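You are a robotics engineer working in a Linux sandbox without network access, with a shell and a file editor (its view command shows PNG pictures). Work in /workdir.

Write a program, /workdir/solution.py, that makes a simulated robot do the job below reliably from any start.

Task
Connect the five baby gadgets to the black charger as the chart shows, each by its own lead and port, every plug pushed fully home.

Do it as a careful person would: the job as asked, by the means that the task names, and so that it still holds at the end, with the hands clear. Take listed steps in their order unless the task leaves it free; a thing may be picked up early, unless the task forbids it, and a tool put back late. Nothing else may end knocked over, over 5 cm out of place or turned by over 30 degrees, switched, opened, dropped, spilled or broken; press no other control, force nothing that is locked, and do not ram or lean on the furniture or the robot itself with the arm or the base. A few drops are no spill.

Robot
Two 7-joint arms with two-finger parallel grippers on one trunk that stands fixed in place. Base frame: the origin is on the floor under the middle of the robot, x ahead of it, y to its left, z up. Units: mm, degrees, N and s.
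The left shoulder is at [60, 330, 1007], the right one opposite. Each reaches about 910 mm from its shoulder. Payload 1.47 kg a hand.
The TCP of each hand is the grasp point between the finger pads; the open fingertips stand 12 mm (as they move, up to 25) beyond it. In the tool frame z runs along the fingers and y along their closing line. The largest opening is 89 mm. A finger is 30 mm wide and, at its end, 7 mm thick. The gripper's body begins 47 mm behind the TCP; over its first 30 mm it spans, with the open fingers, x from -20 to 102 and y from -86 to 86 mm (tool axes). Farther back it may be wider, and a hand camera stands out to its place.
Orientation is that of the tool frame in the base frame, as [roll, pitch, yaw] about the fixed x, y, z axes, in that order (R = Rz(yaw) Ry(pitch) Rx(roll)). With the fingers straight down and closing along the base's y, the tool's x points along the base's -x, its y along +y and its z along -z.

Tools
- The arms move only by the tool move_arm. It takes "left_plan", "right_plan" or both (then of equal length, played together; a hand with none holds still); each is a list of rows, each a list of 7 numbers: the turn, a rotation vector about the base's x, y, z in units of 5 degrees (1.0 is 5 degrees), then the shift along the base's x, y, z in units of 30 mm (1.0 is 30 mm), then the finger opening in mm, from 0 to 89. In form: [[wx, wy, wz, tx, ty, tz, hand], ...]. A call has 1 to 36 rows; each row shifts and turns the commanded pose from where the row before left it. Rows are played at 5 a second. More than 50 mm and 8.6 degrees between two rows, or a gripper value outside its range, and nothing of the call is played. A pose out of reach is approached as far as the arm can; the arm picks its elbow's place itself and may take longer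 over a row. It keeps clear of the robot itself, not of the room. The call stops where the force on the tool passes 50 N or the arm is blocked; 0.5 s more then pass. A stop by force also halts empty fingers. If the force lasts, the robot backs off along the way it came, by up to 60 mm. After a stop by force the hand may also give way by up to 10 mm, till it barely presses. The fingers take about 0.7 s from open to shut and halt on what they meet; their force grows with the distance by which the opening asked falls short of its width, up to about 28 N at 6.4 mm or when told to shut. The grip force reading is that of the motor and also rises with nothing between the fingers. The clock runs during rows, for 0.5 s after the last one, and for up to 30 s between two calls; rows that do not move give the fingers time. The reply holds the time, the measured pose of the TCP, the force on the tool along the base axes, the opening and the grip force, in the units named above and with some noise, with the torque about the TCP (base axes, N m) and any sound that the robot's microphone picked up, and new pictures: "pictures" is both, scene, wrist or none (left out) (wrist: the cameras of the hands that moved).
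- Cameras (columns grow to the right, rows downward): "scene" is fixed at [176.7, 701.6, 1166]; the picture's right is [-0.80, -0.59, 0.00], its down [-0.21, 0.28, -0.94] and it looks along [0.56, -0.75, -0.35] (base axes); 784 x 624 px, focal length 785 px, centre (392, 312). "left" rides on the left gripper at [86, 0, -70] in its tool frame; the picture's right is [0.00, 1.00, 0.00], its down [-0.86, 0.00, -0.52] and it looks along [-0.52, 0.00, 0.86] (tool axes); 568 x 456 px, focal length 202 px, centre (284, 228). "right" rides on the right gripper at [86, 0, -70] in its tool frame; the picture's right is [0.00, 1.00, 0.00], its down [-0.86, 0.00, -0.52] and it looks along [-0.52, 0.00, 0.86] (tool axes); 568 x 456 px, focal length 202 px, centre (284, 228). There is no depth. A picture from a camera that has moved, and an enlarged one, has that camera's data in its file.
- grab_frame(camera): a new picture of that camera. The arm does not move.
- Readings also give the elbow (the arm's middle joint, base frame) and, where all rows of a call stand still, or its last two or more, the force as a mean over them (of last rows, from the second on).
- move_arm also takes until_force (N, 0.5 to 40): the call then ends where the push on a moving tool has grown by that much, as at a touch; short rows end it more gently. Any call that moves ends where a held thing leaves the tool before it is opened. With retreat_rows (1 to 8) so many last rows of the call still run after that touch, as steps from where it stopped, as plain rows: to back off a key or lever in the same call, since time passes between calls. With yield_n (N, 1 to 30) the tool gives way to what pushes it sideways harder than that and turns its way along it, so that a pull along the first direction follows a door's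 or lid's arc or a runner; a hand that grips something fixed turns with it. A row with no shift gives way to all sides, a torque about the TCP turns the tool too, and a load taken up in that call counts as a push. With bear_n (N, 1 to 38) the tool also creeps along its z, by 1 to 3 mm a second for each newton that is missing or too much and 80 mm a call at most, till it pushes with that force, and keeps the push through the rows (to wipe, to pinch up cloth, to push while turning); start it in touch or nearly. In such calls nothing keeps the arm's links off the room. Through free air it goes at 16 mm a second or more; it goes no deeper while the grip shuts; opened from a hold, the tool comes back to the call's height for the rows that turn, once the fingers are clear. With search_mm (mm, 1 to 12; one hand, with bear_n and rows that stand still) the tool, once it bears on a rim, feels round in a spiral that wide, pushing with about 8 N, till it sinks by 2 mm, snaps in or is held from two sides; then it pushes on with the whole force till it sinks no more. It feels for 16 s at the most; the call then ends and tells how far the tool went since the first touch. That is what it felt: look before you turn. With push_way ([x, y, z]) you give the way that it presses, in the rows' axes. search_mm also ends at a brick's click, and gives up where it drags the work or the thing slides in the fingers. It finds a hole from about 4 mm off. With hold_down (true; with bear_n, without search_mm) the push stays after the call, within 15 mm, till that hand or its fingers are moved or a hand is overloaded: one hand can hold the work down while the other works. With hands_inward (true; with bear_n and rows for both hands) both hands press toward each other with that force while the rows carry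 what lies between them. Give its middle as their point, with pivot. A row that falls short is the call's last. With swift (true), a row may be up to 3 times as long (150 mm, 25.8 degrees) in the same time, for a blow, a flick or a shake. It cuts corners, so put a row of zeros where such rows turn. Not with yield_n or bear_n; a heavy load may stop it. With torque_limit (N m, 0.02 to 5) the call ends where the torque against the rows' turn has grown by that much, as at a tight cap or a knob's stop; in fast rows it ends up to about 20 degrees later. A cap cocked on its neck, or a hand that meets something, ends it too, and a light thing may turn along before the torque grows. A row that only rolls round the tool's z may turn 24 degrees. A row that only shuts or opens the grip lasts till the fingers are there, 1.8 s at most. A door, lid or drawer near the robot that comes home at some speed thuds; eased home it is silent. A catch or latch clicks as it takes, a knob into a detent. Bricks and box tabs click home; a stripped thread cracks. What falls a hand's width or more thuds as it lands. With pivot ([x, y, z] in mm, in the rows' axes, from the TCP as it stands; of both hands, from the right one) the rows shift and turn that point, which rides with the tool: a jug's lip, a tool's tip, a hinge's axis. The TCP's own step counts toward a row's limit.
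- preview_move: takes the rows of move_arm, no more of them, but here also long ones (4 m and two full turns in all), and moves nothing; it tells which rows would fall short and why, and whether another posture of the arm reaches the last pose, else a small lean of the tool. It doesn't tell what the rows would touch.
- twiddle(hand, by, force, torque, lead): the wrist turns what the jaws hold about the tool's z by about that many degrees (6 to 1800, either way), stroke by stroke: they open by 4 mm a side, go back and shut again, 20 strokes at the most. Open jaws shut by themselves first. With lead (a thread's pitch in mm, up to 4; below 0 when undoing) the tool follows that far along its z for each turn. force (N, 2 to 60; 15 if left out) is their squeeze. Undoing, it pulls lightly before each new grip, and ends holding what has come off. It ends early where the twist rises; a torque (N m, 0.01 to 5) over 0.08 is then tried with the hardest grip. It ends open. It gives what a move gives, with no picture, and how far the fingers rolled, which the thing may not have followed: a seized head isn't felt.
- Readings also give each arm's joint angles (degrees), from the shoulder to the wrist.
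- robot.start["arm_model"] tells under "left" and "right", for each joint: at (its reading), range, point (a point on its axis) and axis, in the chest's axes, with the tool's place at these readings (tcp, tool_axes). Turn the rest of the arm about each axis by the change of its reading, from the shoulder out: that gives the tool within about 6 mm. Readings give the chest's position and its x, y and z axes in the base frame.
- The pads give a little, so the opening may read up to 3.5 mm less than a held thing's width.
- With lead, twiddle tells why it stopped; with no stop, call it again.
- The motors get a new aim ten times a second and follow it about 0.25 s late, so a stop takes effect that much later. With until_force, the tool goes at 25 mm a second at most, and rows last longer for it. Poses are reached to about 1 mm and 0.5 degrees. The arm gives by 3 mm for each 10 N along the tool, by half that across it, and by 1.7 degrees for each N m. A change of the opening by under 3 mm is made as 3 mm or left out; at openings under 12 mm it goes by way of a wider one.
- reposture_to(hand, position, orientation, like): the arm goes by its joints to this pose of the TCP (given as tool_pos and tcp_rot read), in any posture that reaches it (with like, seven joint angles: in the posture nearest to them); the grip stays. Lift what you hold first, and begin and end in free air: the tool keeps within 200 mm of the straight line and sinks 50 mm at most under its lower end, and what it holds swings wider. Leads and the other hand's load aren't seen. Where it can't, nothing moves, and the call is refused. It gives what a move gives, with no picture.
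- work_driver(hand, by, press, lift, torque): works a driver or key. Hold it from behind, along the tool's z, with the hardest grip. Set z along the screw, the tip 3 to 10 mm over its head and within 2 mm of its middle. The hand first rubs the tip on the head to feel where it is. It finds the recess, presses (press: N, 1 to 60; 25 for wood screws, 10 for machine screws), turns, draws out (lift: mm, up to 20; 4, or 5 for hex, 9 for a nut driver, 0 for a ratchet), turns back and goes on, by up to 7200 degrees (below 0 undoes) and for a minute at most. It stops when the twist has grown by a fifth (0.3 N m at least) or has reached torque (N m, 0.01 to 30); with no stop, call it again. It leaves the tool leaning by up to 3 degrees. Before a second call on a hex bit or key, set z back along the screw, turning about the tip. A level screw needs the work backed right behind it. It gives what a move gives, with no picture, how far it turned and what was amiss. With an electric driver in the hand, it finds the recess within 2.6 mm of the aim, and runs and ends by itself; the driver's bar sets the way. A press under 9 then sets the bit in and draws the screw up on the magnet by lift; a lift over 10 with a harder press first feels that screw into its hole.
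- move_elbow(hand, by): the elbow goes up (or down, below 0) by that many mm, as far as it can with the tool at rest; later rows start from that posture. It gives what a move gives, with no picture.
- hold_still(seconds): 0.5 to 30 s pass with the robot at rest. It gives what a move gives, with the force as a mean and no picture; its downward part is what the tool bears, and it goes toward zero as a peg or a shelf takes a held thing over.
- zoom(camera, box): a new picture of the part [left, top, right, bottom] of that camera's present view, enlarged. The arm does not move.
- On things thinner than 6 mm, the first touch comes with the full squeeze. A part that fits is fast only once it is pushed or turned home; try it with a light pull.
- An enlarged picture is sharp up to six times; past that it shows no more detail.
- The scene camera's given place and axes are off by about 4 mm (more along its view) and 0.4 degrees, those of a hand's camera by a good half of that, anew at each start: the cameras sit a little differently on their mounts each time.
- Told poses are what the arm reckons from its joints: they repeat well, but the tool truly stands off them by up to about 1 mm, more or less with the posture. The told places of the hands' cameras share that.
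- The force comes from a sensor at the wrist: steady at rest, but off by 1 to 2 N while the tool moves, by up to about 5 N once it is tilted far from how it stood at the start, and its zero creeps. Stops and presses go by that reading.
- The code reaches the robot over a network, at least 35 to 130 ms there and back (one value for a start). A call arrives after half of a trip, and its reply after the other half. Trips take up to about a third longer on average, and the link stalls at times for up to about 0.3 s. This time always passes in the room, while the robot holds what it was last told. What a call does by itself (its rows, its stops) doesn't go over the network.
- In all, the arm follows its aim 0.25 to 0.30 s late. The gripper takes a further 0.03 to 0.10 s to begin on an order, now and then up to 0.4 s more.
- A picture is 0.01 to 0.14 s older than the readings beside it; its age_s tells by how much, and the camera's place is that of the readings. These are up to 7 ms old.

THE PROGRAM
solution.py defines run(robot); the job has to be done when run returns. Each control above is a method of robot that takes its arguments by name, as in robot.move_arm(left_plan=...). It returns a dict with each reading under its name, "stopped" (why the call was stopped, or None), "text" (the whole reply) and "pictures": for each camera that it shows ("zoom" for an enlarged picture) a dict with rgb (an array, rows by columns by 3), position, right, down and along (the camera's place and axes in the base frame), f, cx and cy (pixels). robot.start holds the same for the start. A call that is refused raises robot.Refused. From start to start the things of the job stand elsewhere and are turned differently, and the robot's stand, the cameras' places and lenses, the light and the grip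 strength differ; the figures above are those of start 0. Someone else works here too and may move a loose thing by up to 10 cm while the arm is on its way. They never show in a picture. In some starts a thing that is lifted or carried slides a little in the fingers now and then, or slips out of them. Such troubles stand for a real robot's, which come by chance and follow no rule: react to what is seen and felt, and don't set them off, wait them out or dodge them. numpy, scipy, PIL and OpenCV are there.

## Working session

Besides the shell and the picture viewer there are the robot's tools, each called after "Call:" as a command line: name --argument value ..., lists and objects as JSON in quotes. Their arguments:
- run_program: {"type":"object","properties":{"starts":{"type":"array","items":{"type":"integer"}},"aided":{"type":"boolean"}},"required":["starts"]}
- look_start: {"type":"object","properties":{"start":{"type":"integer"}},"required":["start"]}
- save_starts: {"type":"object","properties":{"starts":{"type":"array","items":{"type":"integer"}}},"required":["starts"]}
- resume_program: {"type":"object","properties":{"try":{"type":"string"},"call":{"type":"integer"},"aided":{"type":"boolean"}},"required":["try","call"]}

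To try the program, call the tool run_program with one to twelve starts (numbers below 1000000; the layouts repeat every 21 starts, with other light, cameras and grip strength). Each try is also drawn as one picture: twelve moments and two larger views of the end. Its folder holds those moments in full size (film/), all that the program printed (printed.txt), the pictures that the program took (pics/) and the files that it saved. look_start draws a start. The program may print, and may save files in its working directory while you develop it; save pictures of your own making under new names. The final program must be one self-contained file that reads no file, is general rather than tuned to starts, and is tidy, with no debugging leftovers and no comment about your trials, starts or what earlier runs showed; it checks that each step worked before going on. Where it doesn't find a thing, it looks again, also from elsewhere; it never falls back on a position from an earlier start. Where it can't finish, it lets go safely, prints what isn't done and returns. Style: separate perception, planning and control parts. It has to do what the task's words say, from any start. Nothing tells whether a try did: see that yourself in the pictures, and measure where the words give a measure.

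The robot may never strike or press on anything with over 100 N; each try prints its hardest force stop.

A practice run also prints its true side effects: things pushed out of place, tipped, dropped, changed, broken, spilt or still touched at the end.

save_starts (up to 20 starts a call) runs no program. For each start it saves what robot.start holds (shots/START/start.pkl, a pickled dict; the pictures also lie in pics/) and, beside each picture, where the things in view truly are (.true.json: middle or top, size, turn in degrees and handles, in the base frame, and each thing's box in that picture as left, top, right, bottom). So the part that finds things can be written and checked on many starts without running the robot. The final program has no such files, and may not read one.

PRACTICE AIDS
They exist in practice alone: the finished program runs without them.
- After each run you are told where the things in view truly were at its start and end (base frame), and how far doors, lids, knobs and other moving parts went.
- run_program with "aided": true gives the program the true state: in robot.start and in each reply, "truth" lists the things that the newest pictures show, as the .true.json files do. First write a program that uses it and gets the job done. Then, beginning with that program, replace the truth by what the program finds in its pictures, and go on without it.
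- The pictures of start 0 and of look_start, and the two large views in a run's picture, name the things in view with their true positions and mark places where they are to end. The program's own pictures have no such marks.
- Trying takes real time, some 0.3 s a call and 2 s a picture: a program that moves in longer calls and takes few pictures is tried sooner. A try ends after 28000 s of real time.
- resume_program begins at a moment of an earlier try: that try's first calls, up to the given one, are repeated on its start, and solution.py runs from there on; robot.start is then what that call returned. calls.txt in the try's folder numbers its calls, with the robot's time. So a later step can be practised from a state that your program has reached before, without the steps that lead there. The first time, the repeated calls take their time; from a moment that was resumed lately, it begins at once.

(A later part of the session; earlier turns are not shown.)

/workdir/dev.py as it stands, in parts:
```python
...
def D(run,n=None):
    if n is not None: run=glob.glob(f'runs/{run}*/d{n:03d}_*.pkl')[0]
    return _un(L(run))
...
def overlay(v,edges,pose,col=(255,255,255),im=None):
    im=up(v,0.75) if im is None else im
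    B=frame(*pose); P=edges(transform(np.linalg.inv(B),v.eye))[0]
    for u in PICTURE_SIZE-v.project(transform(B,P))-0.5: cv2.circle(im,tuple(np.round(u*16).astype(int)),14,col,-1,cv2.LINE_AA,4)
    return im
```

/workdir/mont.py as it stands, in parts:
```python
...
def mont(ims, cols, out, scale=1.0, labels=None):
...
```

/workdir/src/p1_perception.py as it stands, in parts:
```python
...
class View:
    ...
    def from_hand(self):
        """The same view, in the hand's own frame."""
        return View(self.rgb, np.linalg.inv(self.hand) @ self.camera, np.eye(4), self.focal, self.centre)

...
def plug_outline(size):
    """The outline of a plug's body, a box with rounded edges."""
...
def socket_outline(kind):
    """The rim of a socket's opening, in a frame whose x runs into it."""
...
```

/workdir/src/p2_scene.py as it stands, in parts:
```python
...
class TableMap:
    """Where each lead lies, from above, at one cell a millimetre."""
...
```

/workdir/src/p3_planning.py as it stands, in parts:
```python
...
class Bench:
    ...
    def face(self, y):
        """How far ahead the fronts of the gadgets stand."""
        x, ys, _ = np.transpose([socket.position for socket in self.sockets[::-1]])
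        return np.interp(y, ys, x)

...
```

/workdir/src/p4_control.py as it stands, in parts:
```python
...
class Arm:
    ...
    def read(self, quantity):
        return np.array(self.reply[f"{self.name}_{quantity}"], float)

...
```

```bash
cd /workdir; grep -v "dump\|  off" runs/010_start0/log.txt | cut -c1-330 | head -120
```

```text
[1 2s]   reposture left [   2.2   23.7   12.6   77.5   -0.1   98.5 -165.6] 1.7
[2 4s]   reposture right [   2.4   23.7   12.5   77.4   -0.1   98.8 -165.3] 4.2
[4 5s] correction left [ 2.1  1.5 -2.8  0.  -0.   0. ]
[5 5s] correction right [ 2.4  0.1 -0.   0.1 -0.  -0.1]
[7 5s] table 740.37
[16 13s] sockets ('r', [734.1, 361.2, 777.8]) ('f', [722.8, 246.6, 777.7]) ('p', [726.7, 159.5, 778.0]) ('p', [726.2, 121.4, 776.6]) ('p', [724.0, 83.2, 776.6]) ('p', [721.5, 45.3, 777.0]) ('p', [719.0, 7.3, 777.4]) ('r', [739.6, -85.6, 776.9]) ('f', [738.6, -194.8, 777.3]) ('f', [721.8, -304.5, 777.2])
[19 20s]   short left [752.   83.2 789.2   0.   25.    0. ] [700.1  81.7 789.7  -0.3  24.6  -0.2] stopped in row 8 (left hand): the force on the tool changed by as much as was asked; the commanded pose now lies on the row's line, as far along as the tool got [ 0.  -0.1 -0.1] [  -4.6   48.5   33.6   91.5  -61.2   34.4 -117.3]
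[19 20s]   seat [724.   83.2 776.6] True [700.1  81.7 789.7  -0.3  24.6  -0.2] [ 0.  -0.1 -0.1] 20.0
[22 27s]   short left [750.8 246.6 789.2   0.   25.    0. ] [715.3 248.1 789.2   0.7  25.1   0. ] stopped in row 12 (left hand): the force on the tool changed by as much as was asked; the commanded pose now lies on the row's line, as far along as the tool got [-3.2  0.8  1.2] [ -21.9   43.6   31.9  100.8  -58.2   24.3 -131. ]
[22 27s]   seat [722.8 246.6 777.7] True [715.3 248.1 789.2   0.7  25.1   0. ] [-3.2  0.8  1.2] 26.7
[25 33s]   short left [762.1 361.2 789.2   0.   25.    0. ] [715.1 360.8 789.8  -0.   24.9  -0.1] stopped in row 9 (left hand): the force on the tool changed by as much as was asked; the commanded pose now lies on the row's line, as far along as the tool got [-1.8  0.   0.4] [ -35.1   43.8   33.9  102.6  -52.7   21.1 -147.3]
[25 33s]   seat [734.1 361.2 777.8] True [715.1 360.8 789.8  -0.   24.9  -0.1] [-1.8  0.   0.4] 32.6
[29 40s]   short right [767.6 -85.6 789.2   0.   25.    0. ] [715.7 -85.6 789.6   0.2  25.1  -0. ] stopped in row 8 (right hand): the force on the tool changed by as much as was asked; the commanded pose now lies on the row's line, as far along as the tool got [-0.6 -0.3 -0.7] [  -4.1   50.4   33.1   88.1  -60.8   35.1 -119. ]
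[29 40s]   seat [739.6 -85.6 776.9] True [715.7 -85.6 789.6   0.2  25.1  -0. ] [-0.6 -0.3 -0.7] 39.8
[32 45s]   short right [ 766.6 -194.8  789.2    0.    25.     0. ] [ 715.7 -194.2  789.3   -0.    24.7   -0.1] stopped in row 8 (right hand): the force on the tool changed by as much as was asked; the commanded pose now lies on the row's line, as far along as the tool got [-0.6 -0.3 -0.1] [ -16.3   45.2   32.4   97.7  -58.9   27
[32 45s]   seat [ 738.6 -194.8  777.3] True [ 715.7 -194.2  789.3   -0.    24.7   -0.1] [-0.6 -0.3 -0.1] 45.4
[35 52s]   short right [ 749.8 -304.5  789.2    0.    25.     0. ] [ 715.5 -305.7  789.8   -0.    25.1    0.2] stopped in row 12 (right hand): the force on the tool changed by as much as was asked; the commanded pose now lies on the row's line, as far along as the tool got [-1.7 -0.6 -0.5] [ -28.9   43.2   32.7  102.5  -55.5   2
[35 52s]   seat [ 721.8 -304.5  777.2] True [ 715.5 -305.7  789.8   -0.    25.1    0.2] [-1.7 -0.6 -0.5] 51.8
[46 62s] sockets ('r', [740.8, 357.2, 777.2]) ('f', [740.5, 247.9, 777.5]) ('p', [730.9, 157.9, 777.6]) ('p', [730.0, 119.7, 777.1]) ('p', [728.7, 81.7, 777.2]) ('p', [728.0, 43.8, 776.5]) ('p', [726.6, 5.5, 776.6]) ('r', [740.4, -85.4, 777.1]) ('f', [739.8, -194.7, 777.5]) ('f', [739.9, -306.8, 777.3])
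[49 66s] likeness [1 0 3 2 4] [0.5 0.9 0.9 0.9 0.9]
[49 66s] == checkpoint
[54 72s] survey ly[681.0, 71.0, -87.0] sy[671.0, 365.0, 91.0] lr[681.0, -18.0, 80.0] sr[632.0, -309.0, -99.0] lg[577.0, 205.0, 98.0] sg[550.0, -216.0, -97.0] lb[646.0, -93.0, -83.0] sb[598.0, 328.0, 102.0] lp[560.0, 146.0, 90.0] sp[566.0, -298.0, -91.0]
[55 72s] pick large yellow plug left 360 Grasp(pose=array([675.4,  79.7, 772.2, -86.6,  10. ,  12. ]), opening=np.float64(31.247470144906558), cost=np.float64(3.0), on_table=True)
[58 84s]   fits 0.85 large 0 [679.8, 69.3, 745.7, 272.3, -0.7, 0.4] 0.55 small 0 [679.4, 70.7, 747.6, 261.5, -0.5, -4.1]
[60 86s]   fits 0.87 large 0 [679.8, 69.1, 745.2, 272.0, -0.6, 0.2] 0.50 small 0 [679.8, 69.8, 745.8, 261.3, -0.5, -3.4]
[63 91s]   short left [676.3  77.8 767.6 271.9   9.4   8.2] [676.4  77.5 769.3 272.2   9.7   8.1] stopped in row 5 (left hand): the force on the tool changed by as much as was asked; the commanded pose now lies on the row's line, as far along as the tool got [-0.3 -0.2  0.6] [ 14.1  45.    8.5  89.3   0.1  34.9 111. ]
[63 91s]   touch True -1.3 [-0.3 -0.2  0.6] Grasp(pose=array([675.9,  77.8, 770.6, 271.9,   9.4,   8.2]), opening=np.float64(26.835038605760392), cost=np.float64(2.6), on_table=True)
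[66 93s]   grip 18.9 18.0 before [  4.3  -0.7 -25.8   1.2 -10.3  -8. ] held [  4.5  -0.5 -25.8   1.  -10.   -5.5] 0.81 92.8
[68 98s]   line up [ 0.1 -0.  -0.1 -0.2  0.1 -0. ] 0.74 socket [-0.   0.4 -0.6] 0.96 18.9 [-0.1 -0.1 -0.1]
[69 100s]   @ before push
[70 106s]   push [ 8.1 -0.2  3.3 -0.3 -9.7  1.4] [-1.4  0.1  0.2] 18.4 ["left joints allow a turn about the tool's z of: [360.0, 0.0]", 'the left tool went since the first touch: [10.7, -0.7, 3.8]', 'stopped in row 10 (left hand): it sank and bears again, or is held from two sides; the commanded pose is now the measured one']
[75 110s] == checkpoint
[80 111s] survey sy[665.0, 367.0, 58.0] lr[681.0, -18.0, 80.0] sr[632.0, -309.0, -99.0] lg[577.0, 206.0, 96.0] sg[550.0, -216.0, -98.0] lb[646.0, -93.0, -84.0] sb[598.0, 328.0, 102.0] lp[560.0, 145.0, 92.0] sp[566.0, -298.0, -91.0]
[82 114s] pick large red plug left 0 Grasp(pose=array([674. , -26. , 771.8,  79.7,  10. , -12. ]), opening=np.float64(27.247470144906558), cost=np.float64(3.6), on_table=True)
[85 123s]   fits 0.86 large 0 [680.4, -15.3, 745.8, 79.8, -0.1, -1.6] 0.51 small 0 [680.0, -16.3, 747.3, 90.8, -0.6, 2.4]
[87 125s]   fits 0.72 large 0 [680.2, -15.1, 745.3, 80.2, 0.4, -0.3] 0.46 small 0 [679.6, -16.6, 747.0, 90.6, -1.3, 3.0]
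[90 130s]   short left [673.4 -23.4 769.4  80.1  10.4 -12.3] [673.3 -22.8 770.8  79.8   9.9 -12.6] stopped in row 5 (left hand): the force on the tool changed by as much as was asked; the commanded pose now lies on the row's line, as far along as the tool got [-0.1  0.5  0.7] [ 56.7  63.2 -38.7  67.3  24.8  51.4 -75.2]
[90 130s]   touch True -1.53 [-0.1  0.5  0.7] Grasp(pose=array([672.8, -23.3, 772.3,  80.1,  10.4, -12.3]), opening=np.float64(31.247470144906558), cost=np.float64(3.0), on_table=True)
[93 132s]   grip 18.9 18.0 before [  4.7   0.5 -28.2  -1.8 -10.2  12. ] held [  5.3   0.8 -27.6  -0.5 -10.4  12.2] 0.53 132.4
[95 137s]   line up [ 0.5 -0.2 -0.5 -1.1 -0.1 -2.5] 0.64 socket [0.  1.2 1.6] 0.94 18.9 [-0.1  0.4 -0.1]
[96 139s]   @ before push
[97 144s]   HEARD ['heard: snap']
[97 144s]   push [16.  -2.4  0.3 -0.2 -7.2  0.2] [-1.3 -0.1 -0.8] 18.9 ["left joints allow a turn about the tool's z of: [20.0, -350.0]", 'the left tool went since the first touch: [16.7, -1.5, 0.9]', 'heard: snap', 'stopped in row 10 (left hand): it sank and bears again, or is held from two sides; the commanded pose is now the 
[102 148s] == checkpoint
[107 150s] survey sy[664.0, 367.0, 61.0] sr[602.0, -176.0, -88.0] lg[577.0, 206.0, 97.0] sg[550.0, -216.0, -97.0] lb[646.0, -93.0, -83.0] sb[598.0, 328.0, 101.0] lp[560.0, 146.0, 91.0] sp[566.0, -298.0, -91.0]
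[108 150s] pick small yellow plug left 0 Grasp(pose=array([659.2, 357.1, 768.9,  61.2,  15. ,   0. ]), opening=np.float64(26.0), cost=np.float64(0.0), on_table=True)
[110 155s]   fits 0.87 small 0 [663.5, 368.6, 746.7, 59.8, -0.6, 0.4] 0.66 large 90 [661.5, 364.5, 749.7, 58.2, 0.7, -7.1]
[112 157s]   fits 0.87 small 0 [663.7, 369.1, 745.6, 59.8, -0.4, 0.3] 0.58 small 90 [663.4, 368.9, 745.9, 65.2, -6.4, 3.8]
[115 161s]   touch False -3.0 [-1.   0.   2.9] Grasp(pose=array([658.4, 359.8, 768.9,  59.8,  14.6,   0.3]), opening=np.float64(26.0), cost=np.float64(0.0), on_table=True)
[118 163s]   grip 14.1 14.0 before [  5.2   1.6 -25.    0.3 -14.9   0. ] held [  5.   -0.  -25.    1.1 -14.6   1.5] 0.63 162.8
[120 167s]   line up [ 0.  -0.1 -0.  -0.6  0.2  0.5] 0.69 socket [-0.   0.4 -0.1] 0.89 14.1 [ 0.2  0.3 -0.1]
[121 169s]   @ before push
[122 183s]   push [-5.5 -3.9  7.4 -0.1 -1.2 -2.2] [-9.   1.3 -3.3] 14.1 ["left joints allow a turn about the tool's z of: [30.0, -360.0]", 'the left tool went since the first touch: [0.0, -4.0, 8.0]']
[125 186s]   short left [704.2 247.1 832.   -0.9  13.2  -4. ] [709.8 245.6 838.4  -1.1  14.4  -4.1] None [0.  0.1 0.1] [  -4.8   34.9   13.7   96.1   -8.5   35.2 -168.9]
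[125 186s] PRINT small yellow plug: the left hand did not get where it should
[127 189s] == checkpoint
[132 192s] survey sy[716.0, 240.0, 98.0] sr[602.0, -176.0, -88.0] lg[577.0, 205.0, 98.0] sg[550.0, -216.0, -98.0] lb[646.0, -93.0, -83.0] sb[598.0, 329.0, 101.0] lp[560.0, 146.0, 90.0] sp[566.0, -298.0, -91.0]
[133 192s] pick small red plug right 0 Grasp(pose=array([ 601.3, -165.1,  768.9,  -88.3,   15. ,    0. ]), opening=np.float64(26.0), cost=np.float64(0.0), on_table=True)
[135 197s]   fits 0.86 small 0 [601.3, -178.9, 745.8, -88.4, 0.1, -0.1] 0.56 small 90 [601.0, -176.8, 747.7, -91.9, 0.0, -3.3]
[137 199s]   fits 0.85 small 0 [601.1, -178.8, 745.9, -88.5, -0.4, -0.1] 0.52 small 90 [601.1, -178.1, 746.5, -92.7, -6.1, -2.3]
[140 203s]   touch False -3.0 [-0.5 -0.7  2.6] Grasp(pose=array([ 600.9, -168. ,  768.9,  -88.5,   14.6,   -0.1]), opening=np.float64(26.0), cost=np.float64(0.0), on_table=True)
[143 205s]   grip 14.1 14.0 before [  4.7  -1.4 -25.    0.2 -15.1  -0.1] held [  4.7  -0.2 -24.8  -0.8 -15.    1.2] 0.64 205.1
[145 210s]   line up [ 0.3 -0.  -0.2  0.5 -0.4  0.5] 0.72 socket [-0.   0.2  0.3] 0.94 14.1 [ 0.4 -0.2 -0.7]
[146 212s]   @ before push
[147 220s]   push [ 0.2 -0.6  4.1 -0.2 -9.1 -1.2] [-1.  -0.1  0. ] 14.1 ["right joints allow a turn about the tool's z of: [340.0, -40.0]", 'the right tool went since the first touch: [6.6, -1.3, 4.4]', 'stopped in row 10 (right hand): it sank and bears again, or is held from two sides; the commanded pose is now the measured one
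[152 224s] == checkpoint
[157 226s] survey sy[716.0, 240.0, 100.0] lg[577.0, 205.0, 99.0] sg[550.0, -216.0, -96.0] lb[645.0, -93.0, -83.0] sb[598.0, 329.0, 101.0] lp[560.0, 146.0, 90.0] sp[566.0, -298.0, -91.0]
[158 226s] pick small blue plug left 0 Grasp(pose=array([600.3, 317.8, 768.9, 100.8,  15. ,   0. ]), opening=np.float64(26.0), cost=np.float64(0.0), on_table=True)
[160 231s]   fits 0.86 small 0 [596.4, 330.1, 745.5, 101.1, -0.5, -0.1] 0.56 small 90 [596.8, 327.7, 747.8, 103.8, 0.2, 4.9]
[162 233s]   fits 0.85 small 0 [596.3, 330.2, 745.3, 101.0, -0.3, -0.3] 0.50 large 0 [594.3, 329.8, 745.3, 101.3, -0.4, -0.1]
[165 238s]   short left [598.3 319.5 765.9 101.   14.7  -0.3] [597.8 320.1 767.9 100.9  14.7   0. ] stopped in row 5 (left hand): the force on the tool changed by as much as was asked; the commanded pose now lies on the row's line, as far along as the tool got [-0.3  0.1  0.4] [  6.7  32.   -1.3 107.7 -18.8  46.1 -59.7]
[165 238s]   touch True -1.04 [-0.3  0.1  0.4] Grasp(pose=array([598.2, 319.5, 768.9, 101. ,  14.7,  -0.3]), opening=np.float64(26.0), cost=np.float64(0.0), on_table=True)
[168 240s]   grip 14.1 14.0 before [  4.5  -0.2 -25.9   0.1 -15.   -0.1] held [  4.3   0.1 -25.8   0.8 -15.1   0.1] 0.59 239.8
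[170 245s]   line up [-0.2 -0.2 -0.2 -0.1  1.8  1.5] 0.64 socket [-0.   0.  -0.3] 0.86 14.1 [-0.2  0.3  0. ]
[171 247s]   @ before push
[172 254s]   HEARD ['heard: snap']
[172 254s]   push [ 1.7  0.6  3.3  0.1 -8.6  0.5] [-3.1  0.1 -0.1] 14.1 ["left joints allow a turn about the tool's z of: [10.0, -360.0]", 'the left tool went since the first touch: [9.2, -0.4, 3.7]', 'heard: snap', 'stopped in row 10 (left hand): it sank and bears again, or is held from two sides; the commanded pose is now the 
[177 258s] == checkpoint
[182 260s] survey sy[716.0, 240.0, 97.0] lg[576.0, 205.0, 99.0] sg[550.0, -216.0, -95.0] lb[626.0, 13.0, -75.0] lp[560.0, 145.0, 92.0] sp[566.0, -298.0, -91.0]
[184 262s] pick large blue plug left 360 Grasp(pose=array([622.5,  21.8, 769.6, -74.8,  10. ,   4. ]), opening=np.float64(30.418538842464752), cost=np.float64(1.0), on_table=True)
[187 272s]   fits 0.77 large 0 [625.8, 9.1, 745.4, 281.6, -1.1, 0.6] 0.47 small 90 [625.3, 10.6, 747.5, 266.7, -1.5, -1.1]
[189 274s]   fits 0.74 large 0 [625.7, 9.1, 745.1, 281.8, -0.3, 1.0] 0.40 small 90 [624.9, 11.5, 747.2, 267.0, -5.4, -3.4]
[192 278s]   short left [623.5  17.8 765.4 281.8   9.7   1. ] [624.4  18.  769.1 282.1   9.9   1. ] stopped in row 5 (left hand): the force on the tool changed by as much as was asked; the commanded pose now lies on the row's line, as far along as the tool got [1.6 1.6 2.9] [ 31.5  43.3  -5.2  90.3  16.3  40.5 118.1]
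[192 278s]   touch True 0.7 [1.6 1.6 2.9] Grasp(pose=array([623.4,  17.8, 768.4, 281.8,   9.7,   1. ]), opening=np.float64(30.0), cost=np.float64(0.0), on_table=True)
[195 281s]   grip 17.6 18.0 before [  4.3  -2.7 -28.   -0.4 -10.4  -0.2] held [  4.8  -0.  -26.5  -0.4  -9.7  -0.2] 0.61 280.8
[196 283s]   short left [667.8 119.4 802.4 360.6   9.7   0.2] [624.6  32.3 828.9 293.3   9.4   0.4] stopped in row 5 (left hand): the held thing left the tool; the commanded pose is now the measured one [-0.1  0.3  0.2] [ 34.   36.3  -9.4  92.   15.9  45.7 129.4]
[196 283s] PRINT large blue plug: the left hand did not get where it should
[198 285s] == checkpoint
[203 288s] survey sy[716.0, 241.0, 92.0] lg[577.0, 205.0, 97.0] sg[550.0, -216.0, -96.0] lb[596.0, 18.0, -92.0] lp[560.0, 146.0, 90.0] sp[566.0, -298.0, -91.0]
[204 288s] pick small green plug right 0 Grasp(pose=array([ 547.5, -205.1,  771.5,  -95.6,   15. ,    8. ]), opening=np.float64(26.835038605760392), cost=np.float64(2.0), on_table=True)
[206 294s]   fits 0.78 small 0 [550.5, -218.8, 744.9, -94.8, -2.1, 5.6] 0.64 small 90 [550.5, -216.8, 746.7, -96.1, -1.3, -2.8]
[208 295s]   fits 0.76 small 0 [550.3, -218.2, 746.0, -95.0, -1.9, 2.5] 0.57 small 90 [550.4, -217.2, 746.2, -98.3, -3.9, -2.3]
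[211 300s]   short right [ 548.7 -207.9  767.7  -95.1   13.1    6.5] [ 548.7 -207.4  770.1  -95.1   12.9    6.2] stopped in row 5 (right hand): the force on the tool changed by as much as was asked; the commanded pose now lies on the row's line, as far along as the tool got [ 0.6 -0.1 -0.3] [-12.5  29.   32.5 118.8 -44.3  44.5 -
[211 300s]   touch True -0.62 [ 0.6 -0.1 -0.3] Grasp(pose=array([ 548.4, -207.9,  770.7,  -95.1,   13.1,    6.5]), opening=np.float64(26.418538842464752), cost=np.float64(1.0), on_table=True)
[214 303s]   grip 14.7 14.0 before [  3.8  -0.3 -26.6   1.  -15.1  -4. ] held [  3.8  -0.  -26.6   0.5 -15.2  -5.3] 0.63 302.8
[216 308s]   line up [ 0.1 -0.1 -0.1  0.2 -0.4 -0.6] 0.46 socket [-0.   0.2  0.1] 0.93 14.7 [ 0.4 -0.1 -0.7]
[217 310s]   @ before push
[218 325s]   push [-4.5 -6.8  7.2  0.3 -1.2 -3.9] [-7.9  0.9 -3.9] 14.4 ["right joints allow a turn about the tool's z of: [360.0, -40.0]", 'the right tool went since the first touch: [0.2, -8.0, 7.4]']
[221 328s]   short right [ 704.2 -204.9  833.5    1.4   14.3    2. ] [ 709.  -207.6  838.3    1.5   15.3    2.1] None [ 0.5 -0.2 -0.9] [ -26.6   46.3   47.6   92.5  -47.3   45.  -142.8]
[221 328s] PRINT small green plug: the right hand did not get where it should
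[223 331s] == checkpoint
[228 332s] survey sy[716.0, 241.0, 100.0] lg[579.0, 144.0, 90.0] lb[599.0, 18.0, -87.0] lp[559.0, 138.0, 89.0] sp[567.0, -306.0, -92.0]
[229 332s] pick large green plug left 0 Grasp(pose=array([579.4, 134.4, 772.1,  90.4,  10. ,  -0. ]), opening=np.float64(30.0), cost=np.float64(4.0), on_table=False)
[232 342s]   fits 0.88 large 0 [578.5, 147.0, 745.4, 91.4, -1.6, -0.4] 0.53 small 0 [578.7, 145.9, 746.7, 81.2, -0.8, -4.7]
[234 344s]   fits 0.86 large 0 [578.3, 147.2, 745.1, 91.3, -0.8, 0.1] 0.53 small 0 [580.3, 147.0, 745.3, 91.3, -0.9, -0.3]
[237 348s]   short left [578.6 138.4 772.   91.3   9.2   0.1] [578.6 139.2 778.8  91.3   8.9   0.1] stopped in row 3 (left hand): the force on the tool changed by as much as was asked; the commanded pose now lies on the row's line, as far along as the tool got [-0.6  0.7  1.2] [ 14.8  33.    9.  104.  -17.5  48.4 -54. ]
[237 348s]   high True 6.82 [-0.6  0.7  1.2] Grasp(pose=array([578.6, 138.4, 772. ,  91.3,   9.2,   0.1]), opening=np.float64(30.0), cost=np.float64(4.0), on_table=False)
[239 350s]   grip 0.0 18.0 before [  3.1   0.4 -34.9   0.   -9.8   0.2] held [  3.1  -1.8 -34.8  -1.4  -9.8  -0.4] 0.58 349.9
[240 352s] PRINT large green plug: the fingers did not close on the plug alone
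[242 354s] == checkpoint
[247 357s] survey sy[716.0, 241.0, 101.0] lg[582.0, 144.0, 89.0] lb[599.0, 18.0, -89.0] lp[561.0, 138.0, 88.0] sp[567.0, -305.0, -91.0]
[248 357s] pick small purple plug right 0 Grasp(pose=array([ 567. , -294.3,  768.9,  -90.7,   15. ,    0. ]), opening=np.float64(26.0), cost=np.float64(0.0), on_table=True)
[250 362s]   fits 0.86 small 0 [566.7, -307.3, 744.5, -90.5, -1.4, -0.3] 0.62 large 90 [567.1, -301.6, 749.4, -88.5, -0.3, 5.3]
[252 364s]   fits 0.80 small 0 [566.7, -306.7, 746.0, -90.5, -0.6, -0.1] 0.49 large 0 [564.5, -305.7, 746.9, -90.2, -2.1, -0.3]
[255 369s]   short right [ 566.8 -295.9  765.8  -90.5   14.4   -0.1] [ 566.6 -294.8  768.8  -90.3   14.2   -0.1] stopped in row 5 (right hand): the force on the tool changed by as much as was asked; the commanded pose now lies on the row's line, as far along as the tool got [ 0.2 -0.1  0.2] [-22.1  31.4  32.8 115.2 -42.5  48.6 -
[255 369s]   touch True -0.04 [ 0.2 -0.1  0.2] Grasp(pose=array([ 566.8, -295.9,  768.8,  -90.5,   14.4,   -0.1]), opening=np.float64(26.0), cost=np.float64(0.0), on_table=True)
[258 371s]   grip 14.1 14.0 before [  5.2   0.1 -24.9  -0.2 -15.    0.3] held [  5.1  -0.2 -25.   -0.6 -15.1   1.5] 0.63 370.8
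[260 376s]   line up [ 0.1  0.  -0.1  0.2 -0.3  0.3] 0.68 socket [-0.   0.4  0.1] 0.88 14.1 [ 0.6  0.  -0.8]
[261 378s]   @ before push
[262 392s]   push [-5.6 -4.   7.5  0.5 -0.9 -4.3] [-6.6  1.2 -3.9] 14.1 ["right joints allow a turn about the tool's z of: [360.0, -30.0]", 'the right tool went since the first touch: [-0.7, -4.8, 7.7]']
```

```bash
cd /workdir; cat > show.py <<'E'
exec(open('dev.py').read())
def surveys(run,cols=2,out='v/a.png',k=0.85,pick=None):
    ims=[];lb=[]
    for i,f in enumerate(sorted(glob.glob(f'runs/{run}*/d*_survey.pkl'))):
        if pick is not None and i not in pick: continue
        d=D(f); b=d['bench']; face=b.face(b.middle)
        m=TableMap(d['views'],b.table,(face-260,b.middle-480),(face+25,b.middle+480))
        ims.append(np.clip(m.rgb[::-1,::-1,::-1],0,255).astype(np.uint8)); lb.append(f.split('/')[-1][:4])
    mont(ims,cols,out,k,lb)
if __name__=='__main__':
    surveys(sys.argv[1],pick=eval(sys.argv[2]) if len(sys.argv)>2 else None)
E
python show.py 010_start0 "range(12)"; cat > t.py <<'E'
exec(open('dev.py').read())
ims=[];lb=[]
for f in sorted(glob.glob('runs/010_start0/d*_front.pkl'))[:9]:
    d=D(f); v=d['view']; c=d['connection']
    im=overlay(v.from_hand(),plug_outline(c.size),d['now']); overlay(v,socket_outline(c.socket.kind),d['found'],(0,0,255),im)
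    ims.append(im[:,130:440].copy()); lb.append(f[-14:-4])
mont(ims[:8],4,'v/b.png',1.25,lb)
E
python t.py
```

```text
(no output)
```

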